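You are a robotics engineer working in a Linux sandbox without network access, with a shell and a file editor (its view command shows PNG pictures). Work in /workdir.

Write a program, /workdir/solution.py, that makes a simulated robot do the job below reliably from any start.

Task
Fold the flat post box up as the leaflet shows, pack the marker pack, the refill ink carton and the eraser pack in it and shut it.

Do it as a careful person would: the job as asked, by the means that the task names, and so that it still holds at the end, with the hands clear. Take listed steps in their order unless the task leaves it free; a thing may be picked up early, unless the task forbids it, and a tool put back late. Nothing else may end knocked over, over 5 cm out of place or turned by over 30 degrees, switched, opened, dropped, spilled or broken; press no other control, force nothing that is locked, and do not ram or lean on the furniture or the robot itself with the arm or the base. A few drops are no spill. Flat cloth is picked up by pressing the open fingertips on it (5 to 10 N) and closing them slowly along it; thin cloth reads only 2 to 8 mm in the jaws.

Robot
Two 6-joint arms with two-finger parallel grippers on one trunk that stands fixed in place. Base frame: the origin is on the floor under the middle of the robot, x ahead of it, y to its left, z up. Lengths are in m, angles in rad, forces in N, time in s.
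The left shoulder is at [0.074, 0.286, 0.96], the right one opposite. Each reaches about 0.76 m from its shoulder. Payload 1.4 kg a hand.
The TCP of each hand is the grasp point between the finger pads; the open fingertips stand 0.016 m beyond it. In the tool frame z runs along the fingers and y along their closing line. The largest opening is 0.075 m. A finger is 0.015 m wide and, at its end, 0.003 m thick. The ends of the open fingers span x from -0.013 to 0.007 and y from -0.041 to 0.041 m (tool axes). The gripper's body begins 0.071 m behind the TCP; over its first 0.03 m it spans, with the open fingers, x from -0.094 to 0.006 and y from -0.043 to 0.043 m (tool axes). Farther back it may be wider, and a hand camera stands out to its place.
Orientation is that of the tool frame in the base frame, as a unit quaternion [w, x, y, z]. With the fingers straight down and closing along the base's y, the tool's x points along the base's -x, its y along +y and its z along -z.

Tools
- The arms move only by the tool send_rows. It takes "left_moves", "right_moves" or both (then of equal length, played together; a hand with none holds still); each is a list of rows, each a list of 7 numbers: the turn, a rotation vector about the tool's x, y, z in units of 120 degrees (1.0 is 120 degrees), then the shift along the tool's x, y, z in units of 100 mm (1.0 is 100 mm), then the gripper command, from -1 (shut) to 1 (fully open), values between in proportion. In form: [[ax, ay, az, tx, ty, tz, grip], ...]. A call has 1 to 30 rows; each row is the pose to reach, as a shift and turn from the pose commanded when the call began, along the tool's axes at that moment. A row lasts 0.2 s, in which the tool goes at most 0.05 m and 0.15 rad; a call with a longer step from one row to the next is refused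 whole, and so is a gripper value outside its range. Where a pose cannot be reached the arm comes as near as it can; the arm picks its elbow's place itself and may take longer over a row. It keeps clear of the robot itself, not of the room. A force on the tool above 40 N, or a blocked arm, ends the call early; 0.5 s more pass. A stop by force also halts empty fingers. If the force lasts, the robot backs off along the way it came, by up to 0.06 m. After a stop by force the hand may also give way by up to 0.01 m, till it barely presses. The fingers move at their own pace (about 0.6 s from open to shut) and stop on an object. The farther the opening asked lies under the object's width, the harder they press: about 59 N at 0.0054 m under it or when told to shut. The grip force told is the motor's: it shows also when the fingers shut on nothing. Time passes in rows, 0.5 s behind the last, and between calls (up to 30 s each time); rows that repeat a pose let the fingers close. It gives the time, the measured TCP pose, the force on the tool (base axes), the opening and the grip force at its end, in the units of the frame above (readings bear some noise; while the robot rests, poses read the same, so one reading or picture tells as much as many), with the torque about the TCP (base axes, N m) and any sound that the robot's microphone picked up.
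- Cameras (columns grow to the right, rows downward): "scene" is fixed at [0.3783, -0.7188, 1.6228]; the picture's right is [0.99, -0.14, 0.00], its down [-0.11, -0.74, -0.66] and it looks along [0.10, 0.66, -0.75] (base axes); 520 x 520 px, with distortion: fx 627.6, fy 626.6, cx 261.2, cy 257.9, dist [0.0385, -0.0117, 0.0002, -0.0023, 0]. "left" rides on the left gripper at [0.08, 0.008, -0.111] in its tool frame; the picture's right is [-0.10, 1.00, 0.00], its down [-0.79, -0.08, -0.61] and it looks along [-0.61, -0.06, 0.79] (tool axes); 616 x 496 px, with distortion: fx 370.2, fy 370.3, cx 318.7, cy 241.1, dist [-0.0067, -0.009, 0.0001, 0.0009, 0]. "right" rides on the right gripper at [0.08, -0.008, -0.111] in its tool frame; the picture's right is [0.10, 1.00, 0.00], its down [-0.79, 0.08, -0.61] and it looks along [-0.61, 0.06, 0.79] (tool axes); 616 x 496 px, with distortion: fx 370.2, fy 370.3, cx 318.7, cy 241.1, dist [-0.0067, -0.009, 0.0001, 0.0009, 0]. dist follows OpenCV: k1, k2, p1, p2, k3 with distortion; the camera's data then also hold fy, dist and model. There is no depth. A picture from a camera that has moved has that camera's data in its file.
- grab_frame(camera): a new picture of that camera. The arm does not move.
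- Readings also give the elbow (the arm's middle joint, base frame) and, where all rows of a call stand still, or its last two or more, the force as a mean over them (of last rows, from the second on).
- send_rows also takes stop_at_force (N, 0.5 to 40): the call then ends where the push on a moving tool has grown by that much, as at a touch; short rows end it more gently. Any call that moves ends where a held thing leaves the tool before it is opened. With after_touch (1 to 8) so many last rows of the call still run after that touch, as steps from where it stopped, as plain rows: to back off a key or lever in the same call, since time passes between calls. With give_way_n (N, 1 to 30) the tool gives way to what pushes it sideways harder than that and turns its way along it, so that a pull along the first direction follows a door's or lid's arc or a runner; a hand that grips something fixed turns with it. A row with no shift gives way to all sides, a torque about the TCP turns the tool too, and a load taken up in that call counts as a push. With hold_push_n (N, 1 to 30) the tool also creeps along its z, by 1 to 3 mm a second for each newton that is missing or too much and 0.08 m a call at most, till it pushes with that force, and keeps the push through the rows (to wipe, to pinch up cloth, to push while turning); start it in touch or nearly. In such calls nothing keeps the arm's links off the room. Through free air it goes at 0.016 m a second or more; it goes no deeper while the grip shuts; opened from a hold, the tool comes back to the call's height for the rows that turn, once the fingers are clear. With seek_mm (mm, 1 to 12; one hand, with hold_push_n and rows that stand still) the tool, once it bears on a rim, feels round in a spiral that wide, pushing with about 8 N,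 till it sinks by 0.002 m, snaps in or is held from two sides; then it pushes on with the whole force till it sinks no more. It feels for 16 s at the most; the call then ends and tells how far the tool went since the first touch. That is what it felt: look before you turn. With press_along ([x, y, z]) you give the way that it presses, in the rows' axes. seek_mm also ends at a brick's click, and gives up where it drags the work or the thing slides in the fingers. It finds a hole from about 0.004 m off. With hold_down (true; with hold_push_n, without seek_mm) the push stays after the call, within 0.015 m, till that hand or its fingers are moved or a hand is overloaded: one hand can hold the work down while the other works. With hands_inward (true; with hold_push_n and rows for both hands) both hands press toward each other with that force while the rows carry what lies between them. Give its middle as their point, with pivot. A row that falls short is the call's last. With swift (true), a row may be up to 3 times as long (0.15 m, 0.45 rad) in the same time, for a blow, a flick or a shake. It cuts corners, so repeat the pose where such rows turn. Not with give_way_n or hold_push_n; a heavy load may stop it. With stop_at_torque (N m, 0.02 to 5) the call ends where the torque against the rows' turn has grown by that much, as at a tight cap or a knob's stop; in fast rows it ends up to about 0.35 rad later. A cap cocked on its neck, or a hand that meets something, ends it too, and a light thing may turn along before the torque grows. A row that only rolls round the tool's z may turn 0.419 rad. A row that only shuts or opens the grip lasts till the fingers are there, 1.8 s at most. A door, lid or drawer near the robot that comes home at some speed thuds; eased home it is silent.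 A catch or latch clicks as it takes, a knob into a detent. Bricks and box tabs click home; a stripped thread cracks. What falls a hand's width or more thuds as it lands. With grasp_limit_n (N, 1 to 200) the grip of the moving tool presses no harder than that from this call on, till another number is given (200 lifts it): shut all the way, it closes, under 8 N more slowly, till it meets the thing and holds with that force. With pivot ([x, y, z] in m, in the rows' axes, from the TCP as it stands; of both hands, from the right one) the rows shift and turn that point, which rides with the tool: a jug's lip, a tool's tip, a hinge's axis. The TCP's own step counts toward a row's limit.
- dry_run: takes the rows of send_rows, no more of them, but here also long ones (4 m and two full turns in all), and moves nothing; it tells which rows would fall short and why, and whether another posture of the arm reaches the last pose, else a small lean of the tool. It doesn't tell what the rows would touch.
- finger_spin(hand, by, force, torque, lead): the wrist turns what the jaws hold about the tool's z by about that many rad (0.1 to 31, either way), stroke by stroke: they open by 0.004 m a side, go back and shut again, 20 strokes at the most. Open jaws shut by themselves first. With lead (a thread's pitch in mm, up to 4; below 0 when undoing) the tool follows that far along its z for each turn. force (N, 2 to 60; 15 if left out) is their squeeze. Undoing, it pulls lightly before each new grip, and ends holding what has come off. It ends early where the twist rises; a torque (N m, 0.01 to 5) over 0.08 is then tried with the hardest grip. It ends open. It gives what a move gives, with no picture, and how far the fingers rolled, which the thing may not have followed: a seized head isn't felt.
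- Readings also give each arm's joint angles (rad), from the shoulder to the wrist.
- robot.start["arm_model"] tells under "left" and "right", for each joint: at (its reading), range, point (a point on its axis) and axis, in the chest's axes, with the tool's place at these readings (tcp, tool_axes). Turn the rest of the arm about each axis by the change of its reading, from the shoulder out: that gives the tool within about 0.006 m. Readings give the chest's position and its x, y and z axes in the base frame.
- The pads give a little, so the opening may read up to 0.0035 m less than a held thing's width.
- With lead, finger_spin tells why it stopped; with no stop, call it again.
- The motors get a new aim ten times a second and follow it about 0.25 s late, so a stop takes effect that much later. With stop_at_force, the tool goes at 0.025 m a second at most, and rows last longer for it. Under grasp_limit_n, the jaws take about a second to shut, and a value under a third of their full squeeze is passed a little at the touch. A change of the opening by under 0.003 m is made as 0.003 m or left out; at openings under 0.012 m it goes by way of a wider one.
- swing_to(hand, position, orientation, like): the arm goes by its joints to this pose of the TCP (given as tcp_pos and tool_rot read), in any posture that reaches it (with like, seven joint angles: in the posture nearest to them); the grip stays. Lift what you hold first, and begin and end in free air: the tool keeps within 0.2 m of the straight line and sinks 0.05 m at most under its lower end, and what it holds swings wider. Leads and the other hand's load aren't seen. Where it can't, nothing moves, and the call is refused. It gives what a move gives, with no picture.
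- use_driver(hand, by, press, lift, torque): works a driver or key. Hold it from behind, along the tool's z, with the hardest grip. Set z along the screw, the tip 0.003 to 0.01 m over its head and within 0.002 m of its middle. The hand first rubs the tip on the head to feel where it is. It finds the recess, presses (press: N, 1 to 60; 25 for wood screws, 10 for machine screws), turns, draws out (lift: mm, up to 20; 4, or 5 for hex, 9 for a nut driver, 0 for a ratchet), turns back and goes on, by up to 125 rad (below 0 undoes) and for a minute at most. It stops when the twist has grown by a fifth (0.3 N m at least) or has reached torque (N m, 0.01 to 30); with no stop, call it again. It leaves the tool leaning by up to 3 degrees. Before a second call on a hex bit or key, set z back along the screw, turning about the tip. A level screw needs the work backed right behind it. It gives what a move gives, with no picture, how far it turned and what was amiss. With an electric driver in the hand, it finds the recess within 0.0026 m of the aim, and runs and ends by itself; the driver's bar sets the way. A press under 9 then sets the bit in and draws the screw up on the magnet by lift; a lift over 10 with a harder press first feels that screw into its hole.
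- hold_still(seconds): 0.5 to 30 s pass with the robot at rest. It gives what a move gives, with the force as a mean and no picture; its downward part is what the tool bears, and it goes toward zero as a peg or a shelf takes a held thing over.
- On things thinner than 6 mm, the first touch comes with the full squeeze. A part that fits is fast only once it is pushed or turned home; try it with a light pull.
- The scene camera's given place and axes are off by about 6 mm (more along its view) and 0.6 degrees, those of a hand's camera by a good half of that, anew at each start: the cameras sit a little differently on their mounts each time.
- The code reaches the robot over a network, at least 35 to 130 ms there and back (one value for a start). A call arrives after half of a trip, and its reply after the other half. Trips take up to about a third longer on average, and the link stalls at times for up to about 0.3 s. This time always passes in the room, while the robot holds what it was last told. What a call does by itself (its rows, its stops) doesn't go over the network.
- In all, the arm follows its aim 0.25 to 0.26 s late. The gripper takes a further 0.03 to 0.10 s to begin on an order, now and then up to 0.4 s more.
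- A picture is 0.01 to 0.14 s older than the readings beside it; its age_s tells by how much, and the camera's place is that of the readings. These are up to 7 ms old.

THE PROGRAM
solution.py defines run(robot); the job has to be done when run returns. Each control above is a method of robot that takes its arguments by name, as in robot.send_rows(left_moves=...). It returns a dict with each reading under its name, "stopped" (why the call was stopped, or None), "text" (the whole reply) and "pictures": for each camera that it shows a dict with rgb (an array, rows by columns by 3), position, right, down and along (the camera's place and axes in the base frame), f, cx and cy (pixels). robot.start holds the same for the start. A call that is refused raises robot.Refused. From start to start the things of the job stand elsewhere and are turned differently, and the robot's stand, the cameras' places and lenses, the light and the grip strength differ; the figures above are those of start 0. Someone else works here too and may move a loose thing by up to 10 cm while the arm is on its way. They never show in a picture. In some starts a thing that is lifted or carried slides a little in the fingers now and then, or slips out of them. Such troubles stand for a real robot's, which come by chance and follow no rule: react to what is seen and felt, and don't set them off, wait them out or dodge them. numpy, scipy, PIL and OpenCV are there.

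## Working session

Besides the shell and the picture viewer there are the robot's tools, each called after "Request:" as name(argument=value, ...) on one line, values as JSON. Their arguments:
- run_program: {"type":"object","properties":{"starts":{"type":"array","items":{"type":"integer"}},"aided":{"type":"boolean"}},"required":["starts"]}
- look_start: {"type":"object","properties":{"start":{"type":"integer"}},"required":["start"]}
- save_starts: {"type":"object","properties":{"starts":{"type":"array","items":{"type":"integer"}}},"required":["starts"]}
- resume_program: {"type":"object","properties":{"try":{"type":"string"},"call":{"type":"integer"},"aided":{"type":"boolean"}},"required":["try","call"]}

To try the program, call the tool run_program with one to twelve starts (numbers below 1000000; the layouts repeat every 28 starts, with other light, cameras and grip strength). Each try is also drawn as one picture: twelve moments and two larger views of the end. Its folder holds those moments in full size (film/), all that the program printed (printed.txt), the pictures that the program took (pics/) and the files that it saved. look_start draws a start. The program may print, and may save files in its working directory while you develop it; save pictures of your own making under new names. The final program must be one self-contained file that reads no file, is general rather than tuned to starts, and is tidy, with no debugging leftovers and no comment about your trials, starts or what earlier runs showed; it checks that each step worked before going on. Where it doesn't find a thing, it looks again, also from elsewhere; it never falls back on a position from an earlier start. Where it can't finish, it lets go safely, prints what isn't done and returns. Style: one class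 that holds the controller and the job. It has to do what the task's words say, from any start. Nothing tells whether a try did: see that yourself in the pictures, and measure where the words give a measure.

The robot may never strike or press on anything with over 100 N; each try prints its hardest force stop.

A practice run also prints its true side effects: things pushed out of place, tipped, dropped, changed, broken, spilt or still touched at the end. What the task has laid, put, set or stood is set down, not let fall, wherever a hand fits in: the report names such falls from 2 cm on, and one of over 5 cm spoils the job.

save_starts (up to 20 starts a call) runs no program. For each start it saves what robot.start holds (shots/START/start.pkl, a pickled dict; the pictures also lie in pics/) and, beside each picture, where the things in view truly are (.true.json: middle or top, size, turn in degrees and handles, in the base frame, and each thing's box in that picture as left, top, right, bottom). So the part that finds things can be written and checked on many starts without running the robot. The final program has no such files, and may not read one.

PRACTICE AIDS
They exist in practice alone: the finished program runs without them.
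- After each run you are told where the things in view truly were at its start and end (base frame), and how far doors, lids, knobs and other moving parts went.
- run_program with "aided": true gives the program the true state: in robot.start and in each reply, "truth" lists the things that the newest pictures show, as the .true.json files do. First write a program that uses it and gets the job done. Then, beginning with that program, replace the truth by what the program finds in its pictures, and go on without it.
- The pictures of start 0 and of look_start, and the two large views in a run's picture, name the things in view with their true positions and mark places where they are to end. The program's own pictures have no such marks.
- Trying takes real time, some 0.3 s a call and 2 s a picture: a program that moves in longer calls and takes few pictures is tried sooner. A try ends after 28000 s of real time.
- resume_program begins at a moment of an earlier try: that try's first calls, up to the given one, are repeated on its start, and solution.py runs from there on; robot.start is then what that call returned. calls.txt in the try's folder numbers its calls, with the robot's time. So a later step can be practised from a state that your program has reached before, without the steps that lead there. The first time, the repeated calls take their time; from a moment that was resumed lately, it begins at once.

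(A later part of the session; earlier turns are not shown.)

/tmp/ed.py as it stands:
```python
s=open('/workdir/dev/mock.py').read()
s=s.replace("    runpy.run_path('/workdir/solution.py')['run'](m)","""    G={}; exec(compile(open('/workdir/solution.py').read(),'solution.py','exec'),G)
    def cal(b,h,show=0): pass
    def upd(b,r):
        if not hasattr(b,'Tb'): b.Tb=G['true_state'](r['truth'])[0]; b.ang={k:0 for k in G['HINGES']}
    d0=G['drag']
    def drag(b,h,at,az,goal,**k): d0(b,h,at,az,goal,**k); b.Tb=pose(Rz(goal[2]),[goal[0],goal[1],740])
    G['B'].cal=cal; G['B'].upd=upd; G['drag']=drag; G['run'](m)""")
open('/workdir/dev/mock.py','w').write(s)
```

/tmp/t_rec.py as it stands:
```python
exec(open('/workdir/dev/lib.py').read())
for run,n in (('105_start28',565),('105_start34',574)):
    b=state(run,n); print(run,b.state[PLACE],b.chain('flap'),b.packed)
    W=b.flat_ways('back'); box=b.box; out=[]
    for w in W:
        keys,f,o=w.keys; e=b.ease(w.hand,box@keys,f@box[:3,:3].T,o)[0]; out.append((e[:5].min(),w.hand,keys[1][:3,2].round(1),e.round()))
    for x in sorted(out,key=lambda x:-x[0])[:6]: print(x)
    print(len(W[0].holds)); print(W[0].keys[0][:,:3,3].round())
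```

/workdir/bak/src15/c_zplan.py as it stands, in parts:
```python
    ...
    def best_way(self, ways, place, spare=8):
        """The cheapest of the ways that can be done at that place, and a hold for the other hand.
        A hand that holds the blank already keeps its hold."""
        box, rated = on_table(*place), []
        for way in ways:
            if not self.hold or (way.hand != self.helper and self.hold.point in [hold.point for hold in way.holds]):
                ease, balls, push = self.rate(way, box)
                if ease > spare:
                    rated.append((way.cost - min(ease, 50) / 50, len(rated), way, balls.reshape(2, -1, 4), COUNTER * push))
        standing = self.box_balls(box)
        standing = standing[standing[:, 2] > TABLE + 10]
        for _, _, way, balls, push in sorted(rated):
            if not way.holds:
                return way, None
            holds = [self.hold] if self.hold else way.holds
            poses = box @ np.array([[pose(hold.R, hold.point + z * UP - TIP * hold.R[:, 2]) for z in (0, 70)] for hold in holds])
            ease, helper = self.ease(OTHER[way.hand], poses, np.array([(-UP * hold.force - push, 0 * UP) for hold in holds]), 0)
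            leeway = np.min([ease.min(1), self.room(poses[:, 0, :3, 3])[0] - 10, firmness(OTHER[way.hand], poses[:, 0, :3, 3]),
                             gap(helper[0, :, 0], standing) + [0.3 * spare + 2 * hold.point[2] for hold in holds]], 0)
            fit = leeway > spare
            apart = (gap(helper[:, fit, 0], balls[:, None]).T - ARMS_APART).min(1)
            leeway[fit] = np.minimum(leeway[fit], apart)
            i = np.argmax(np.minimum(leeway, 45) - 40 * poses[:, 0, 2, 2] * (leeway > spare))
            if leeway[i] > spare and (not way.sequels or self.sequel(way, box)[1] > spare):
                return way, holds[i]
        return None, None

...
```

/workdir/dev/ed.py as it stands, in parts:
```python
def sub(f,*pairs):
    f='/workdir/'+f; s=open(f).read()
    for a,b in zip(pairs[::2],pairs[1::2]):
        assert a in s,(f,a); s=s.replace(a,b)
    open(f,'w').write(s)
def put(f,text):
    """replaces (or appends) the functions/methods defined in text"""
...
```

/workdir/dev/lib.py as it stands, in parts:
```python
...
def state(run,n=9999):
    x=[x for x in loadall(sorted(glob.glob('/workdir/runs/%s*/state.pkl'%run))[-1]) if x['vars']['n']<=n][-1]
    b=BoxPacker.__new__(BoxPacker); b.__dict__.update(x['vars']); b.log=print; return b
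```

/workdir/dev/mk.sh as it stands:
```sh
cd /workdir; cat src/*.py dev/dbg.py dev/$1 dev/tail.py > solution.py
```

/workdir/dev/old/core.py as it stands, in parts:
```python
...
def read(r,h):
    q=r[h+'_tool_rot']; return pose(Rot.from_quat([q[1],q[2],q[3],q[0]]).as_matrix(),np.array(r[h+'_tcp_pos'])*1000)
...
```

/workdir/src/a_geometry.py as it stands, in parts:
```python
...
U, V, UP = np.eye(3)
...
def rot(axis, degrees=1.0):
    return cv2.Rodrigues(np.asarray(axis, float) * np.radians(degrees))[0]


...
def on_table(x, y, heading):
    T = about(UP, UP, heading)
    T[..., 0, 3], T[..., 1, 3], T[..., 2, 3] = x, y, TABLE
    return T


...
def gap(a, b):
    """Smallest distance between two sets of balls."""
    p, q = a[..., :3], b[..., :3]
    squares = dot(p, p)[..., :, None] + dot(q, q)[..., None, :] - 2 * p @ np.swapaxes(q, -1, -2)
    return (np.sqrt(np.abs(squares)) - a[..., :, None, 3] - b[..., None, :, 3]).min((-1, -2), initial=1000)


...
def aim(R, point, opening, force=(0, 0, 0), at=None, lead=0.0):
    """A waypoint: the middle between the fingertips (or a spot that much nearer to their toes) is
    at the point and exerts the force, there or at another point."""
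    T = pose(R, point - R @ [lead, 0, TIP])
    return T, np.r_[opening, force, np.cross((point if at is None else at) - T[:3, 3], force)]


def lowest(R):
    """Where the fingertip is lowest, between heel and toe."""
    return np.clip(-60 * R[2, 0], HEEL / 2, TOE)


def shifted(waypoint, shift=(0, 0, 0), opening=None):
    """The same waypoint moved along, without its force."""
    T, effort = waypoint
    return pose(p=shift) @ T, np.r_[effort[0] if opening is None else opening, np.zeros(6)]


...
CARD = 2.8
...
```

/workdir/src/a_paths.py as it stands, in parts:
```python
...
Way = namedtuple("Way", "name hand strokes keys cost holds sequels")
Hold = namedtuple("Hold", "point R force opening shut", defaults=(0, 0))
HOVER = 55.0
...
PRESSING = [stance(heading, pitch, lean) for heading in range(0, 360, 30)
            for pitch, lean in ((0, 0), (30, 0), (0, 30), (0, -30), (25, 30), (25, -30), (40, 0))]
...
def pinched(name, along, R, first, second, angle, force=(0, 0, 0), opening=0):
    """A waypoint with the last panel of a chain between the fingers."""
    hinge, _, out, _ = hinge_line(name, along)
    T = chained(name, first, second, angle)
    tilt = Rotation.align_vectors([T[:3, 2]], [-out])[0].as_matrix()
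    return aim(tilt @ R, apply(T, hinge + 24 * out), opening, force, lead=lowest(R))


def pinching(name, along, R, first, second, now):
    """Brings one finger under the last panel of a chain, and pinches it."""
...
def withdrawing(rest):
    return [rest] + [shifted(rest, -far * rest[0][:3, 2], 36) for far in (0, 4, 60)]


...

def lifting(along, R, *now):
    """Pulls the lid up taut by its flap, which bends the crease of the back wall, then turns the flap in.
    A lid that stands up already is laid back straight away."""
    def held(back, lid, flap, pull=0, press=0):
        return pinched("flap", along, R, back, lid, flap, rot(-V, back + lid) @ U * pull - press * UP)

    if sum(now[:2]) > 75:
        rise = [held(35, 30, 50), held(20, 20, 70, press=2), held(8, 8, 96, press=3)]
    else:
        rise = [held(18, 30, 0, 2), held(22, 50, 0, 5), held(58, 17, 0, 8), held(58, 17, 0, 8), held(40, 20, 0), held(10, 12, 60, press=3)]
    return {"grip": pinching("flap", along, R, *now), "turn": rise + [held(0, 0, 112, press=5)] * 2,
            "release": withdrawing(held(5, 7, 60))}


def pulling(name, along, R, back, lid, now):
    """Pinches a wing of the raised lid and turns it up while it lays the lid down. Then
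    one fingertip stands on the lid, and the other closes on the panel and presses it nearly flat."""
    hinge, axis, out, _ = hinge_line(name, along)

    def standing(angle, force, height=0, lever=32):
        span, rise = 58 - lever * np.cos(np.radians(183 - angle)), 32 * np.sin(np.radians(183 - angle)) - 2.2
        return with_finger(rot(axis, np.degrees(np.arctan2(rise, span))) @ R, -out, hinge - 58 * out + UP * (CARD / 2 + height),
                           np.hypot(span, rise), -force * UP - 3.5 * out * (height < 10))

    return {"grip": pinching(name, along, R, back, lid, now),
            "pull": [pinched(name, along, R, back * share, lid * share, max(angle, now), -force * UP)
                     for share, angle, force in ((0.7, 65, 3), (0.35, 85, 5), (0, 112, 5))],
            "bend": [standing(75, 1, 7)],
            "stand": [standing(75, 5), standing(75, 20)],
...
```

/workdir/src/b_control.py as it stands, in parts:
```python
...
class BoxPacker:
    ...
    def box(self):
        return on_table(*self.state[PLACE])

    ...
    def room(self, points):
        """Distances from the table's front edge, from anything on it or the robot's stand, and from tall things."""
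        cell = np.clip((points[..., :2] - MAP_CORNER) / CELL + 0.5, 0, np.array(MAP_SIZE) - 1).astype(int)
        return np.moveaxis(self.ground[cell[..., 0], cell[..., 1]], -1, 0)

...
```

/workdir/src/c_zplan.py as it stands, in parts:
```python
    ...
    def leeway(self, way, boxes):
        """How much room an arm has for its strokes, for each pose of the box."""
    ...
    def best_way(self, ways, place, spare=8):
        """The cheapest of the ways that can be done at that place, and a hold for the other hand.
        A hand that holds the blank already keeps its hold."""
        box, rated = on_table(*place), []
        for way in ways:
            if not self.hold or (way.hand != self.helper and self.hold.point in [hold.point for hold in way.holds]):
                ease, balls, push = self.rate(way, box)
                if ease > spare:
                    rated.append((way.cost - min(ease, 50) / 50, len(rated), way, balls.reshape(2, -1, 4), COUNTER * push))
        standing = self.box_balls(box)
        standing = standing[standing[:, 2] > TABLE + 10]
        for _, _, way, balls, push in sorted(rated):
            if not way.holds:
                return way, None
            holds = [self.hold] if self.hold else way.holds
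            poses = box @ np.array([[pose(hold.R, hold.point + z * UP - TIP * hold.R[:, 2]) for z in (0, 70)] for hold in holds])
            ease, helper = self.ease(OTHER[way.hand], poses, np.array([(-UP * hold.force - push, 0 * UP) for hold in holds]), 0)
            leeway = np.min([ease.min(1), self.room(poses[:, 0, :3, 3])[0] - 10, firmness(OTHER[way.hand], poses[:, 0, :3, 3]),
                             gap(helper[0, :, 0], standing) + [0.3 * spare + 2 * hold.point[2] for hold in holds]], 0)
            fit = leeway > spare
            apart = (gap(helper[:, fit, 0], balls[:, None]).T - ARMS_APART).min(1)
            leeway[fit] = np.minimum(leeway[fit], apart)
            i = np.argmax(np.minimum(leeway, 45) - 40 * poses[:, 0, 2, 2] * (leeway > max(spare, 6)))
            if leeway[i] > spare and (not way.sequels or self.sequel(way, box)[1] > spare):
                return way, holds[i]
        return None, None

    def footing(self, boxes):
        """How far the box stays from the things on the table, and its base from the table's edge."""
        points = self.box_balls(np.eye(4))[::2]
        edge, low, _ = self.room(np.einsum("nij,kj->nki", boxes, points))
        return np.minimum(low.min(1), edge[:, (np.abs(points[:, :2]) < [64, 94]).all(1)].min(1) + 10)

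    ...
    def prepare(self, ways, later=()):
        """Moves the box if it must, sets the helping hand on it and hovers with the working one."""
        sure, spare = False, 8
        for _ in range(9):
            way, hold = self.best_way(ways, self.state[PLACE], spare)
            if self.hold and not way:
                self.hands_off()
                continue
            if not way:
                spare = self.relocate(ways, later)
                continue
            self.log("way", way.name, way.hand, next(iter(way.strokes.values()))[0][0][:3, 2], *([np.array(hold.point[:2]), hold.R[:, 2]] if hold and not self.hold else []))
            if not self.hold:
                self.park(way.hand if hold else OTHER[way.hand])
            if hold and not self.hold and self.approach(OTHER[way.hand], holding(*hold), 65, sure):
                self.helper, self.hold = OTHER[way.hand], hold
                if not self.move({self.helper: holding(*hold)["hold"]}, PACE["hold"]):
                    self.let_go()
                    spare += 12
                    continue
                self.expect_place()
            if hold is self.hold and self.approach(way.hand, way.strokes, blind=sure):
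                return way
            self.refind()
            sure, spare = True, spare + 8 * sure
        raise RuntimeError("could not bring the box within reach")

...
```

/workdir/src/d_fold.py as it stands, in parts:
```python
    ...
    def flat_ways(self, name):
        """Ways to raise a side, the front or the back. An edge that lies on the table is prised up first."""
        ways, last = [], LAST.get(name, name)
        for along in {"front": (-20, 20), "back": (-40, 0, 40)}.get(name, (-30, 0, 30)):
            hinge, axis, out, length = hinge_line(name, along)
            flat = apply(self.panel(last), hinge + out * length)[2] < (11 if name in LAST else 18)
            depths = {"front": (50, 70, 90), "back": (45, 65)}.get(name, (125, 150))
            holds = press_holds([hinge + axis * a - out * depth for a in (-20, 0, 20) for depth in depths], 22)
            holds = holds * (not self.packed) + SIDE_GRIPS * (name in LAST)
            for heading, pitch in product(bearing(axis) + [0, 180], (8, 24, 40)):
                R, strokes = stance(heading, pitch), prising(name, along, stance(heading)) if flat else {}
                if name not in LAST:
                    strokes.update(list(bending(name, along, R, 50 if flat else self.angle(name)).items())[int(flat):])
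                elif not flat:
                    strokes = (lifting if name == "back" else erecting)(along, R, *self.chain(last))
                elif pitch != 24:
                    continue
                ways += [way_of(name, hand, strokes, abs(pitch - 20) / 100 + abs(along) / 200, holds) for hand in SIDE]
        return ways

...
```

```bash
cd /workdir; cat > /tmp/e2.py <<'E'
import sys; sys.path.insert(0,'/workdir/dev')
from ed import *
put('src/a_paths.py','''
def lifting(along, R, *now):
    """Pulls the lid up taut by its flap, which bends the crease of the back wall, then turns the flap in.
    A lid that stands up already is laid back straight away."""
    def held(back, lid, flap, pull=0, press=0):
        return pinched("flap", along, R, back, lid, flap, rot(-V, back + lid) @ U * pull - press * UP)

    if sum(now[:2]) > 75:
        path, rest = [held(35, 30, 50), held(20, 20, 70, press=2), held(8, 8, 96, press=3)], held(20, 20, 58)
    else:
        path = [held(18, 30, 0, 2), held(22, 50, 0, 5), held(58, 17, 0, 8), held(58, 17, 0, 8), held(40, 20, 0), held(10, 12, 60, press=3)]
        rest = held(5, 7, 60)
    return {"grip": pinching("flap", along, R, *now), "turn": path + [held(0, 0, 112, press=5)] * 2, "release": withdrawing(rest)}


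def press_holds(points, force, room=50):
    return [Hold((*point[:2], CARD), R, force, room=room) for point in points for R in PRESSING]


def holding(hold):
    """Takes a standing wall between the fingers, or sets their tips on the card, and presses down."""
    def at(height, opening, force=0):
        return aim(hold.R, hold.point + height * UP, opening, -UP * force, lead=lowest(hold.R))

    wide, shut = hold.opening, hold.shut
    return {"hold": [at(3, wide), at(3, shut)] + [at(0, shut)] * (3 if wide > shut else 1) + [at(0, shut, hold.force)],
            "release": [at(0, shut), at(2, wide), at(4, wide), at(6, wide), shifted(at(6, wide), -60 * hold.R[:, 2])]}
''')
sub('src/a_paths.py','Hold = namedtuple("Hold", "point R force opening shut", defaults=(0, 0))','# A hold that is only a makeshift counts as having little room.\nHold = namedtuple("Hold", "point R force opening shut room", defaults=(0, 0, 50))')
sub('src/c_zplan.py','holding(*','holding(','''                             gap(helper[0, :, 0], standing) + [0.3 * spare + 2 * hold.point[2] for hold in holds]], 0)''',
'''                             gap(helper[0, :, 0], standing) + [0.3 * spare + 2 * hold.point[2] for hold in holds],
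                             [hold.room for hold in holds]], 0)''',
'leeway[fit] = np.minimum(leeway[fit], apart)','leeway[fit] = np.minimum(leeway[fit], np.where(apart > 5, apart, -9))',
'(leeway > max(spare, 6))','(leeway > spare)','for _ in range(9):','for _ in range(12):')
sub('src/d_fold.py','''            holds = holds * (not self.packed)''','''            holds += press_holds([hinge + axis * a - out * depths[0] for a in (-45, 45)], 22, 7)
            holds = holds * (not self.packed)''')
E
python /tmp/e2.py; cat > /tmp/t4.py <<'E'
exec(open('/workdir/dev/lib.py').read())
b=state('105_start32',13)
W=b.flat_ways('left side')+b.flat_ways('right side')
for h in (95,):
  for x in range(445,521,25):
    row=[]
    for y in range(90,291,50):
        pl=np.array([x,y,h]); box=on_table(*pl); f=b.footing(box[None])[0]; best=-1
        if f>8:
          for sp in (16,8,3,0):
            w,H=b.best_way(W,pl,sp)
            if w: best=sp; break
        row.append('%2d%s'%(best,w.name[0]+w.hand[0]+str(int(w.keys[0][1][0,3]))+str(np.array(H.point[:2])) if best>=0 else '  '))
    print(x,' '.join(row))
E
python /tmp/t4.py; python /tmp/t_rec.py | grep -A3 start; sh dev/mk.sh x.py; time sh dev/mockall.sh 4 14 7 17; grep -h carry /tmp/mock/{4,14,7,17}/log.txt | cut -c1-60 | tr '\n' ';'
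```

```text
445 -1   -1   -1   -1   -1  
470  3lr-8[ 45.  -33.5]  3lr-38[ 15.  -33.5] -1   -1   -1  
495  3lr-8[ 45.  -33.5]  3lr-38[ 15.  -33.5] -1   -1   -1  
520  3lr-38[ 15.  -33.5] -1   -1   -1   -1  
105_start28 [451.3 -90.  104.1] [50.3 54.  38.1] {'eraser pack', 'refill ink carton', 'marker pack'}
(np.float64(37.39446169453862), 'right', array([ 0.4, -0.6, -0.6]), array([47., 46., 46., 43., 37., 32., 27., 35., 38.]))
(np.float64(35.978017772701904), 'right', array([ 0.5, -0.4, -0.7]), array([46., 45., 45., 41., 36., 31., 27., 32., 37.]))
(np.float64(33.30834956988099), 'right', array([ 0.4, -0.6, -0.6]), array([49., 49., 48., 42., 33., 30., 32., 33., 23.]))
--
105_start34 [ 372.1 -155.7  456.9] [51.6 53.6 27.2] {'refill ink carton', 'eraser pack', 'marker pack'}
(np.float64(37.55129106399496), 'right', array([ 0.6, -0.1, -0.8]), array([48., 47., 47., 45., 38., 29., 27., 37., 40.]))
(np.float64(36.19784862846744), 'right', array([ 0.6, -0.1, -0.8]), array([44., 44., 44., 41., 36., 32., 29., 32., 35.]))
(np.float64(34.835137022204755), 'right', array([ 0.5, -0.4, -0.7]), array([49., 49., 48., 46., 35., 31., 30., 36., 40.]))
4: c10  | 14: c19  | 7: c15  | 17: c14  | carry to [464.  94.  95.] left 3 0 ;carry to [464. 119. 203.] left 16 0 ;carry to [414. 169. 275.] left 16 0 ;carry to [439. 244. 119.] left 16 0 ;carry to [414.  94.  83.] left 16 2 ;carry to [464. 169.  -1.] left 16 2 ;carry to [489.  94. 107.] left 16 0 ;carry to [514.  44. 155.] left 16 3 ;carry to [589.  69. 143.] left 16 0 ;carry to [439. -31. 119.] left 16 0 ;carry to [362. 241.  31.] left 0 0 ;carry to [437. 266.  91.] left 16 8 [437. 216. 187.];carry to [437. 216. 187.] left 16 0 ;carry to [387. 341. 247.] left 16 0 ;carry to [437. 291. 115.] left 16 0 ;carry to [412. 316. 223.] left 16 19 [387.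 241. 223.];carry to [387. 241. 223.] left 16 12 ;carry to [387. 316. 235.] left 16 3 [462. 216. 127.];carry to [462. 191. 127.] left 16 1 ;carry to [437. 266.  79.] left 8 58 [362. 166.  31.];carry to [362. 166.  31.] left 8 39 ;carry to [312. 166.  43.] left 16 2 ;carry to [412. 166.  91.] left 16 0 ;carry to [312. 241.  31.] left 16 0 ;carry to [312. 266.  91.] left 16 19 [537. 116. 151.];carry to [537. 141. 151.] left 16 12 ;carry to [387. 216. 127.] left 16 0 ;carry to [362. 166. 127.] left 16 0 ;carry to [412. 166. 103.] left 16 0 ;carry to [388. 238.  32.] left 8 3 ;carry to [513. 413. 128.] left 16 13 [438. 213. 188.];carry to [438. 213. 188.] left 16 5 ;carry to [413. 338. 248.] left 16 0 ;carry to [438. 288. 116.] left 16 0 ;carry to [463. 338. 188.] left 16 20 [388. 238. 224.];carry to [388. 238. 224.] left 16 13 ;carry to [438. 388. 212.] left 8 19 [388. 263. 128.];carry to [388. 263. 128.] left 8 12 ;carry to [388. 188.  32.] left 16 15 ;carry to [438. 188.  92.] left 16 0 ;carry to [388. 213.   8.] left 16 4 ;carry to [513. 213. 140.] left 8 4 ;carry to [413. 163. 116.] left 16 0 ;carry to [413. 163. 104.] left 16 0 ;carry to [370. 240. 110.] left 16 0 ;carry to [370. 190. -10.] left 16 6 ;carry to [420. 340. -82.] left 16 0 ;carry to [370. 190.  38.] left 16 0 ;carry to [395. 540. -70.] left 16 9 [ 370.  190. -130.];carry to [ 370.  240. -130.] left 16 3 ;carry to [320. 365. -82.] left 16 36 [395. 165.  26.];carry to [370. 140.  38.] left 16 52 ;carry to [445. 215.  98.] left 16 1 ;carry to [320. 265.  26.] left 16 0 ;carry to [395. 215.  86.] left 16 18 [520. 140. 134.];carry to [520. 140. 134.] left 16 9 ;carry to [395. 165. 134.] left 16 0 ;carry to [370. 165.  98.] left 16 1 ;
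real	6m26.519s
user	7m44.881s
sys	0m20.271s
```

Request:
run_program(starts=[60,35,36,37,38,39,40,41], aided=true)

```text
start 60: the program ran to its end; ended at 1345 s after 551 calls; force stops 0; side effects: none; picture: runs/106_start60/film.png
truly, at the start (base frame, m): flat post box middle [0.514, 0.118, 0.741], turned 5.0 degrees; marker pack middle [0.581, -0.189, 0.758], turned -55.0 degrees; flat post box inside top [0.514, 0.12, 0.743], turned 5.0 degrees; refill ink carton middle [0.499, -0.219, 0.76], turned -62.0 degrees; eraser pack middle [0.448, -0.288, 0.757], turned -50.0 degrees; flat post box left side middle [0.398, 0.108, 0.741], turned to 0.0 degrees (shut 90.0, open 0.0); flat post box left back ear middle [0.391, 0.193, 0.741], turned to 0.0 degrees (shut 90.0, open 0.0); flat post box left front ear middle [0.406, 0.021, 0.741], turned to -0.0 degrees (shut 90.0, open 0.0); goods work board middle [0.51, -0.236, 0.744], turned -57.0 degrees; flat post box left lid wing middle [0.395, 0.278, 0.741], turned to 0.0 degrees (shut 90.0, open 0.0); flat post box front wall middle [0.521, 0.033, 0.741], turned to -0.0 degrees (shut 90.0, open 0.0); flat post box back wall middle [0.506, 0.204, 0.741], turned to -0.0 degrees (shut 90.0, open 0.0); flat post box wall top middle [0.524, 0.006, 0.741], turned to -0.0 degrees (shut 90.0, open 0.0); flat post box inner wall middle [0.526, -0.021, 0.741], turned to -0.0 degrees (shut 90.0, open 0.0); flat post box lid middle [0.499, 0.284, 0.741], turned to -0.0 degrees (shut 90.0, open 0.0); flat post box lid flap middle [0.493, 0.36, 0.741], turned to 0.0 degrees (shut 90.0, open 0.0)
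truly, at the end (base frame, m): flat post box middle [0.452, -0.046, 0.741], turned 28.0 degrees; marker pack middle [0.435, -0.021, 0.752], turned 29.0 degrees; flat post box inside top [0.452, -0.044, 0.743], turned 28.0 degrees; refill ink carton middle [0.425, -0.08, 0.754], turned 28.0 degrees; eraser pack middle [0.488, -0.05, 0.751], turned 28.0 degrees; goods work board middle [0.51, -0.236, 0.744], turned -57.0 degrees
truly, parts that move: flat post box left side turns from 90 (shut) to 0 (open) degrees: 0 at the start, 0 to 156.9 on the way, 89.8 at the end; flat post box left back ear turns from 90 (shut) to 0 (open) degrees: 0 at the start, -64.6 to 160.8 on the way, 89.4 at the end; flat post box left front ear turns from 90 (shut) to 0 (open) degrees: -0 at the start, -64.1 to 155.7 on the way, 90 at the end; flat post box left lid wing turns from 90 (shut) to 0 (open) degrees: 0 at the start, 0 to 172 on the way, 92.4 at the end; flat post box front wall turns from 90 (shut) to 0 (open) degrees: -0 at the start, -0.8 to 90.6 on the way, 89.4 at the end; flat post box back wall turns from 90 (shut) to 0 (open) degrees: -0 at the start, -1.6 to 90.6 on the way, 87.6 at the end; flat post box wall top turns from 90 (shut) to 0 (open) degrees: -0 at the start, -0.1 to 97.8 on the way, 86.8 at the end; flat post box inner wall turns from 90 (shut) to 0 (open) degrees: -0 at the start, -0 to 110.2 on the way, 92.3 at the end

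start 35: the program ran to its end; ended at 1476 s after 587 calls; force stops 0; side effects: none; picture: runs/106_start35/film.png
truly, at the start (base frame, m): flat post box middle [0.388, 0.288, 0.741], turned -58.0 degrees; marker pack middle [0.516, -0.147, 0.758], turned -157.0 degrees; flat post box inside top [0.389, 0.289, 0.743], turned -58.0 degrees; refill ink carton middle [0.504, -0.06, 0.76], turned -164.0 degrees; eraser pack middle [0.448, 0.004, 0.757], turned -152.0 degrees; flat post box front wall middle [0.315, 0.243, 0.741], turned to -0.0 degrees (shut 90.0, open 0.0); flat post box left side middle [0.327, 0.386, 0.741], turned to 0.0 degrees (shut 90.0, open 0.0); flat post box wall top middle [0.292, 0.228, 0.741], turned to -0.0 degrees (shut 90.0, open 0.0); flat post box left front ear middle [0.252, 0.34, 0.741], turned to -0.0 degrees (shut 90.0, open 0.0); flat post box inner wall middle [0.269, 0.214, 0.741], turned to -0.0 degrees (shut 90.0, open 0.0); flat post box back wall middle [0.461, 0.333, 0.741], turned to -0.0 degrees (shut 90.0, open 0.0); flat post box left back ear middle [0.399, 0.431, 0.741], turned to 0.0 degrees (shut 90.0, open 0.0); flat post box right side middle [0.449, 0.19, 0.741], turned to 0.0 degrees (shut 90.0, open 0.0); flat post box right front ear middle [0.375, 0.144, 0.741], turned to -0.0 degrees (shut 90.0, open 0.0); flat post box right back ear middle [0.521, 0.235, 0.741], turned to 0.0 degrees (shut 90.0, open 0.0); flat post box lid middle [0.529, 0.376, 0.741], turned to -0.0 degrees (shut 90.0, open 0.0)
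truly, at the end (base frame, m): flat post box middle [0.403, 0.117, 0.741], turned 11.0 degrees; flat post box inside top [0.402, 0.118, 0.743], turned 11.0 degrees; flat post box left back ear middle [0.328, 0.162, 0.765], turned to 89.4 degrees (shut 90.0, open 0.0); flat post box back wall middle [0.391, 0.178, 0.766], turned to 87.6 degrees (shut 90.0, open 0.0)
truly, parts that move: flat post box front wall turns from 90 (shut) to 0 (open) degrees: -0 at the start, -1.1 to 90.7 on the way, 89.5 at the end; flat post box left side turns from 90 (shut) to 0 (open) degrees: 0 at the start, 0 to 159.5 on the way, 90.4 at the end; flat post box wall top turns from 90 (shut) to 0 (open) degrees: -0 at the start, -0.5 to 97.6 on the way, 79.7 at the end; flat post box left front ear turns from 90 (shut) to 0 (open) degrees: -0 at the start, -73.8 to 149.3 on the way, 89.6 at the end; flat post box inner wall turns from 90 (shut) to 0 (open) degrees: -0 at the start, -0.1 to 109.7 on the way, 99.4 at the end; flat post box back wall turns from 90 (shut) to 0 (open) degrees: -0 at the start, -1.2 to 90.6 on the way, 87.6 at the end; flat post box left back ear turns from 90 (shut) to 0 (open) degrees: 0 at the start, -73.8 to 164.1 on the way, 89.4 at the end; flat post box right side turns from 90 (shut) to 0 (open) degrees: 0 at the start, 0 to 143.8 on the way, 89.8 at the end

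start 36: the program ran to its end; ended at 1429 s after 600 calls; force stops 0; side effects: none; picture: runs/106_start36/film.png
truly, at the start (base frame, m): flat post box middle [0.418, 0.266, 0.741], turned -87.0 degrees; marker pack middle [0.47, -0.135, 0.758], turned 133.0 degrees; flat post box inside top [0.42, 0.266, 0.743], turned -87.0 degrees; refill ink carton middle [0.547, -0.094, 0.76], turned 126.0 degrees; eraser pack middle [0.588, -0.019, 0.757], turned 138.0 degrees; flat post box front wall middle [0.333, 0.261, 0.741], turned to -0.0 degrees (shut 90.0, open 0.0); flat post box wall top middle [0.305, 0.259, 0.741], turned to -0.0 degrees (shut 90.0, open 0.0); flat post box inner wall middle [0.278, 0.258, 0.741], turned to -0.0 degrees (shut 90.0, open 0.0); flat post box left front ear middle [0.324, 0.376, 0.741], turned to -0.0 degrees (shut 90.0, open 0.0); flat post box left side middle [0.412, 0.381, 0.741], turned to 0.0 degrees (shut 90.0, open 0.0); flat post box back wall middle [0.504, 0.271, 0.741], turned to -0.0 degrees (shut 90.0, open 0.0); flat post box right front ear middle [0.338, 0.145, 0.741], turned to -0.0 degrees (shut 90.0, open 0.0); flat post box right side middle [0.425, 0.15, 0.741], turned to 0.0 degrees (shut 90.0, open 0.0); flat post box left back ear middle [0.497, 0.386, 0.741], turned to 0.0 degrees (shut 90.0, open 0.0); flat post box right back ear middle [0.51, 0.155, 0.741], turned to 0.0 degrees (shut 90.0, open 0.0); flat post box lid middle [0.584, 0.275, 0.741], turned to -0.0 degrees (shut 90.0, open 0.0)
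truly, at the end (base frame, m): flat post box middle [0.466, 0.169, 0.741], turned 33.0 degrees; flat post box back wall middle [0.432, 0.221, 0.766], turned to 87.6 degrees (shut 90.0, open 0.0); flat post box left back ear middle [0.38, 0.183, 0.766], turned to 89.4 degrees (shut 90.0, open 0.0); flat post box lid middle [0.462, 0.175, 0.786], turned to 95.8 degrees (shut 90.0, open 0.0)
truly, parts that move: flat post box front wall turns from 90 (shut) to 0 (open) degrees: -0 at the start, -1.3 to 90.7 on the way, 89.5 at the end; flat post box wall top turns from 90 (shut) to 0 (open) degrees: -0 at the start, -0.4 to 93.6 on the way, 82.2 at the end; flat post box inner wall turns from 90 (shut) to 0 (open) degrees: -0 at the start, -0 to 111 on the way, 96.8 at the end; flat post box left front ear turns from 90 (shut) to 0 (open) degrees: -0 at the start, -77.3 to 152.2 on the way, 89.6 at the end; flat post box left side turns from 90 (shut) to 0 (open) degrees: 0 at the start, 0 to 160.4 on the way, 89.8 at the end; flat post box back wall turns from 90 (shut) to 0 (open) degrees: -0 at the start, -0.5 to 90.6 on the way, 87.6 at the end; flat post box right front ear turns from 90 (shut) to 0 (open) degrees: -0 at the start, -15.9 to 161.7 on the way, 89.6 at the end; flat post box right side turns from 90 (shut) to 0 (open) degrees: 0 at the start, 0 to 141.9 on the way, 89.8 at the end

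start 37: the program ran to its end; ended at 1350 s after 539 calls; force stops 0; side effects: none; picture: runs/106_start37/film.png
truly, at the start (base frame, m): flat post box middle [0.407, 0.126, 0.741], turned -105.0 degrees; marker pack middle [0.361, -0.222, 0.758], turned 100.0 degrees; flat post box inside top [0.409, 0.125, 0.743], turned -105.0 degrees; refill ink carton middle [0.448, -0.23, 0.76], turned 93.0 degrees; eraser pack middle [0.523, -0.189, 0.757], turned 105.0 degrees; flat post box right front ear middle [0.293, 0.036, 0.741], turned to -0.0 degrees (shut 90.0, open 0.0); flat post box wall top middle [0.298, 0.154, 0.741], turned to -0.0 degrees (shut 90.0, open 0.0); flat post box inner wall middle [0.272, 0.161, 0.741], turned to -0.0 degrees (shut 90.0, open 0.0); flat post box front wall middle [0.324, 0.147, 0.741], turned to -0.0 degrees (shut 90.0, open 0.0); flat post box right side middle [0.378, 0.014, 0.741], turned to 0.0 degrees (shut 90.0, open 0.0); goods work board middle [0.445, -0.21, 0.744], turned 98.0 degrees; flat post box right back ear middle [0.46, -0.008, 0.741], turned to 0.0 degrees (shut 90.0, open 0.0); flat post box left front ear middle [0.352, 0.26, 0.741], turned to -0.0 degrees (shut 90.0, open 0.0); flat post box back wall middle [0.49, 0.104, 0.741], turned to -0.0 degrees (shut 90.0, open 0.0); flat post box left side middle [0.437, 0.237, 0.741], turned to 0.0 degrees (shut 90.0, open 0.0); flat post box right lid wing middle [0.544, -0.019, 0.741], turned to 0.0 degrees (shut 90.0, open 0.0)
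truly, at the end (base frame, m): flat post box inside top [0.356, 0.014, 0.743], turned -29.0 degrees; goods work board middle [0.445, -0.21, 0.744], turned 98.0 degrees
truly, parts that move: flat post box right front ear turns from 90 (shut) to 0 (open) degrees: -0 at the start, -74.1 to 162.4 on the way, 89.6 at the end; flat post box wall top turns from 90 (shut) to 0 (open) degrees: -0 at the start, -0.1 to 98.1 on the way, 86.4 at the end; flat post box inner wall turns from 90 (shut) to 0 (open) degrees: -0 at the start, -0 to 110.9 on the way, 92.8 at the end; flat post box front wall turns from 90 (shut) to 0 (open) degrees: -0 at the start, -0.7 to 90.7 on the way, 89.4 at the end; flat post box right side turns from 90 (shut) to 0 (open) degrees: 0 at the start, 0 to 159.6 on the way, 91.4 at the end; flat post box right back ear turns from 90 (shut) to 0 (open) degrees: 0 at the start, -74.1 to 156.1 on the way, 89.5 at the end; flat post box left front ear turns from 90 (shut) to 0 (open) degrees: -0 at the start, -74 to 153.2 on the way, 89.6 at the end; flat post box back wall turns from 90 (shut) to 0 (open) degrees: -0 at the start, -3.4 to 90.6 on the way, 87.6 at the end

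start 38: the program ran to its end; ended at 1462 s after 575 calls; force stops 0; side effects: none; picture: runs/106_start38/film.png
truly, at the start (base frame, m): flat post box middle [0.314, 0.101, 0.741], turned -99.0 degrees; marker pack middle [0.368, -0.18, 0.758], turned 85.0 degrees; flat post box inside top [0.316, 0.101, 0.743], turned -99.0 degrees; refill ink carton middle [0.45, -0.211, 0.76], turned 78.0 degrees; eraser pack middle [0.533, -0.192, 0.757], turned 90.0 degrees; flat post box back wall middle [0.399, 0.088, 0.741], turned to -0.0 degrees (shut 90.0, open 0.0); flat post box right side middle [0.297, -0.013, 0.741], turned to 0.0 degrees (shut 90.0, open 0.0); flat post box front wall middle [0.23, 0.114, 0.741], turned to -0.0 degrees (shut 90.0, open 0.0); goods work board middle [0.453, -0.191, 0.744], turned 83.0 degrees; flat post box right back ear middle [0.381, -0.026, 0.741], turned to 0.0 degrees (shut 90.0, open 0.0); flat post box wall top middle [0.202, 0.119, 0.741], turned to -0.0 degrees (shut 90.0, open 0.0); flat post box left side middle [0.332, 0.216, 0.741], turned to 0.0 degrees (shut 90.0, open 0.0); flat post box right front ear middle [0.21, 0.0, 0.741], turned to -0.0 degrees (shut 90.0, open 0.0); flat post box inner wall middle [0.176, 0.123, 0.741], turned to -0.0 degrees (shut 90.0, open 0.0); flat post box left back ear middle [0.416, 0.202, 0.741], turned to 0.0 degrees (shut 90.0, open 0.0); flat post box lid middle [0.479, 0.076, 0.741], turned to -0.0 degrees (shut 90.0, open 0.0)
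truly, at the end (base frame, m): refill ink carton middle [0.314, -0.021, 0.754], turned -9.0 degrees; eraser pack middle [0.384, -0.032, 0.751], turned 172.0 degrees
truly, parts that move: flat post box back wall turns from 90 (shut) to 0 (open) degrees: -0 at the start, -0.9 to 90.9 on the way, 87.6 at the end; flat post box right side turns from 90 (shut) to 0 (open) degrees: 0 at the start, 0 to 144.3 on the way, 90.7 at the end; flat post box front wall turns from 90 (shut) to 0 (open) degrees: -0 at the start, -2 to 90.9 on the way, 89.4 at the end; flat post box right back ear turns from 90 (shut) to 0 (open) degrees: 0 at the start, -17.2 to 161.4 on the way, 92 at the end; flat post box wall top turns from 90 (shut) to 0 (open) degrees: -0 at the start, -0.1 to 98 on the way, 84.4 at the end; flat post box left side turns from 90 (shut) to 0 (open) degrees: 0 at the start, 0 to 160.5 on the way, 90.3 at the end; flat post box right front ear turns from 90 (shut) to 0 (open) degrees: -0 at the start, -22.8 to 162.2 on the way, 89.6 at the end; flat post box inner wall turns from 90 (shut) to 0 (open) degrees: -0 at the start, -0.1 to 108.6 on the way, 94.8 at the end

start 39: the program ran to its end; ended at 1314 s after 551 calls; force stops 0; side effects: none; picture: runs/106_start39/film.png
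truly, at the start (base frame, m): flat post box middle [0.456, 0.163, 0.741], turned -105.0 degrees; marker pack middle [0.53, -0.247, 0.758], turned 165.0 degrees; flat post box inside top [0.458, 0.163, 0.743], turned -105.0 degrees; refill ink carton middle [0.574, -0.172, 0.76], turned 158.0 degrees; eraser pack middle [0.569, -0.086, 0.757], turned 170.0 degrees; flat post box wall top middle [0.346, 0.192, 0.741], turned to -0.0 degrees (shut 90.0, open 0.0); flat post box front wall middle [0.373, 0.185, 0.741], turned to -0.0 degrees (shut 90.0, open 0.0); flat post box inner wall middle [0.32, 0.198, 0.741], turned to -0.0 degrees (shut 90.0, open 0.0); flat post box right front ear middle [0.342, 0.073, 0.741], turned to -0.0 degrees (shut 90.0, open 0.0); flat post box left front ear middle [0.4, 0.297, 0.741], turned to -0.0 degrees (shut 90.0, open 0.0); flat post box right side middle [0.427, 0.051, 0.741], turned to 0.0 degrees (shut 90.0, open 0.0); flat post box left side middle [0.485, 0.275, 0.741], turned to 0.0 degrees (shut 90.0, open 0.0); flat post box back wall middle [0.539, 0.142, 0.741], turned to -0.0 degrees (shut 90.0, open 0.0); goods work board middle [0.555, -0.166, 0.744], turned 163.0 degrees; flat post box right back ear middle [0.509, 0.03, 0.741], turned to 0.0 degrees (shut 90.0, open 0.0); flat post box left back ear middle [0.567, 0.254, 0.741], turned to 0.0 degrees (shut 90.0, open 0.0)
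truly, at the end (base frame, m): 
truly, parts that move: flat post box wall top turns from 90 (shut) to 0 (open) degrees: -0 at the start, -0 to 97.5 on the way, 81.7 at the end; flat post box front wall turns from 90 (shut) to 0 (open) degrees: -0 at the start, -0 to 90.7 on the way, 89.5 at the end; flat post box inner wall turns from 90 (shut) to 0 (open) degrees: -0 at the start, -0 to 109.2 on the way, 97.3 at the end; flat post box right front ear turns from 90 (shut) to 0 (open) degrees: -0 at the start, -27.9 to 162 on the way, 89.6 at the end; flat post box left front ear turns from 90 (shut) to 0 (open) degrees: -0 at the start, -76.5 to 150.6 on the way, 90 at the end; flat post box right side turns from 90 (shut) to 0 (open) degrees: 0 at the start, 0 to 146.7 on the way, 89.8 at the end; flat post box left side turns from 90 (shut) to 0 (open) degrees: 0 at the start, 0 to 160.3 on the way, 90.9 at the end; flat post box back wall turns from 90 (shut) to 0 (open) degrees: -0 at the start, -1.3 to 90.6 on the way, 87.6 at the end

start 40: the program ran to its end; ended at 1352 s after 539 calls; force stops 0; side effects: none; picture: runs/106_start40/film.png
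truly, at the start (base frame, m): flat post box middle [0.438, 0.07, 0.741], turned -74.0 degrees; marker pack middle [0.457, -0.34, 0.758], turned 178.0 degrees; flat post box inside top [0.439, 0.071, 0.743], turned -74.0 degrees; refill ink carton middle [0.482, -0.256, 0.76], turned 171.0 degrees; eraser pack middle [0.457, -0.175, 0.757], turned -177.0 degrees; flat post box inner wall middle [0.303, 0.033, 0.741], turned to -0.0 degrees (shut 90.0, open 0.0); flat post box wall top middle [0.328, 0.04, 0.741], turned to -0.0 degrees (shut 90.0, open 0.0); flat post box front wall middle [0.355, 0.047, 0.741], turned to -0.0 degrees (shut 90.0, open 0.0); flat post box left front ear middle [0.322, 0.158, 0.741], turned to -0.0 degrees (shut 90.0, open 0.0); flat post box right front ear middle [0.384, -0.065, 0.741], turned to -0.0 degrees (shut 90.0, open 0.0); flat post box left side middle [0.407, 0.182, 0.741], turned to 0.0 degrees (shut 90.0, open 0.0); flat post box right side middle [0.468, -0.041, 0.741], turned to 0.0 degrees (shut 90.0, open 0.0); flat post box back wall middle [0.52, 0.093, 0.741], turned to -0.0 degrees (shut 90.0, open 0.0); flat post box left back ear middle [0.489, 0.204, 0.741], turned to 0.0 degrees (shut 90.0, open 0.0); flat post box right back ear middle [0.551, -0.018, 0.741], turned to 0.0 degrees (shut 90.0, open 0.0); goods work board middle [0.462, -0.255, 0.744], turned 176.0 degrees
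truly, at the end (base frame, m): flat post box middle [0.448, 0.06, 0.741], turned 14.0 degrees; flat post box inside top [0.448, 0.062, 0.743], turned 14.0 degrees; goods work board middle [0.462, -0.255, 0.744], turned 176.0 degrees
truly, parts that move: flat post box inner wall turns from 90 (shut) to 0 (open) degrees: -0 at the start, -0 to 109 on the way, 99.7 at the end; flat post box wall top turns from 90 (shut) to 0 (open) degrees: -0 at the start, -0.1 to 98.7 on the way, 79.3 at the end; flat post box front wall turns from 90 (shut) to 0 (open) degrees: -0 at the start, -3.7 to 90.6 on the way, 89.5 at the end; flat post box left front ear turns from 90 (shut) to 0 (open) degrees: -0 at the start, -76.3 to 162.2 on the way, 89.6 at the end; flat post box right front ear turns from 90 (shut) to 0 (open) degrees: -0 at the start, -73.7 to 161.6 on the way, 89.6 at the end; flat post box left side turns from 90 (shut) to 0 (open) degrees: 0 at the start, 0 to 160.2 on the way, 91 at the end; flat post box right side turns from 90 (shut) to 0 (open) degrees: 0 at the start, 0 to 159.5 on the way, 90.1 at the end; flat post box back wall turns from 90 (shut) to 0 (open) degrees: -0 at the start, -2.7 to 90.6 on the way, 87.6 at the end

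start 41: the program ran to its end; ended at 1292 s after 535 calls; force stops 0; side effects: none; picture: runs/106_start41/film.png
truly, at the start (base frame, m): flat post box middle [0.387, 0.05, 0.741], turned -99.0 degrees; marker pack middle [0.403, -0.199, 0.758], turned 42.0 degrees; flat post box inside top [0.389, 0.05, 0.743], turned -99.0 degrees; refill ink carton middle [0.442, -0.276, 0.76], turned 35.0 degrees; eraser pack middle [0.517, -0.318, 0.757], turned 47.0 degrees; flat post box wall top middle [0.276, 0.069, 0.741], turned to -0.0 degrees (shut 90.0, open 0.0); flat post box front wall middle [0.303, 0.065, 0.741], turned to -0.0 degrees (shut 90.0, open 0.0); flat post box inner wall middle [0.249, 0.073, 0.741], turned to -0.0 degrees (shut 90.0, open 0.0); flat post box right front ear middle [0.282, -0.049, 0.741], turned to -0.0 degrees (shut 90.0, open 0.0); flat post box right side middle [0.368, -0.064, 0.741], turned to 0.0 degrees (shut 90.0, open 0.0); flat post box left front ear middle [0.32, 0.179, 0.741], turned to -0.0 degrees (shut 90.0, open 0.0); flat post box left side middle [0.406, 0.164, 0.741], turned to 0.0 degrees (shut 90.0, open 0.0); goods work board middle [0.458, -0.263, 0.744], turned 40.0 degrees; flat post box back wall middle [0.472, 0.036, 0.741], turned to -0.0 degrees (shut 90.0, open 0.0); flat post box right back ear middle [0.452, -0.078, 0.741], turned to 0.0 degrees (shut 90.0, open 0.0); flat post box left back ear middle [0.49, 0.15, 0.741], turned to 0.0 degrees (shut 90.0, open 0.0)
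truly, at the end (base frame, m): flat post box middle [0.376, 0.001, 0.741], turned -2.0 degrees; flat post box inside top [0.376, 0.002, 0.743], turned -2.0 degrees; goods work board middle [0.458, -0.263, 0.744], turned 40.0 degrees
truly, parts that move: flat post box wall top turns from 90 (shut) to 0 (open) degrees: -0 at the start, -0.1 to 90.8 on the way, 77.7 at the end; flat post box front wall turns from 90 (shut) to 0 (open) degrees: -0 at the start, -1.6 to 90.6 on the way, 89.6 at the end; flat post box inner wall turns from 90 (shut) to 0 (open) degrees: -0 at the start, -0 to 106.6 on the way, 101.3 at the end; flat post box right front ear turns from 90 (shut) to 0 (open) degrees: -0 at the start, -77.1 to 162.4 on the way, 89.6 at the end; flat post box right side turns from 90 (shut) to 0 (open) degrees: 0 at the start, 0 to 160.5 on the way, 91.6 at the end; flat post box left front ear turns from 90 (shut) to 0 (open) degrees: -0 at the start, -76.4 to 151.2 on the way, 89.6 at the end; flat post box left side turns from 90 (shut) to 0 (open) degrees: 0 at the start, 0 to 160.2 on the way, 90 at the end; flat post box back wall turns from 90 (shut) to 0 (open) degrees: -0 at the start, -1 to 90.6 on the way, 87.6 at the end
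```

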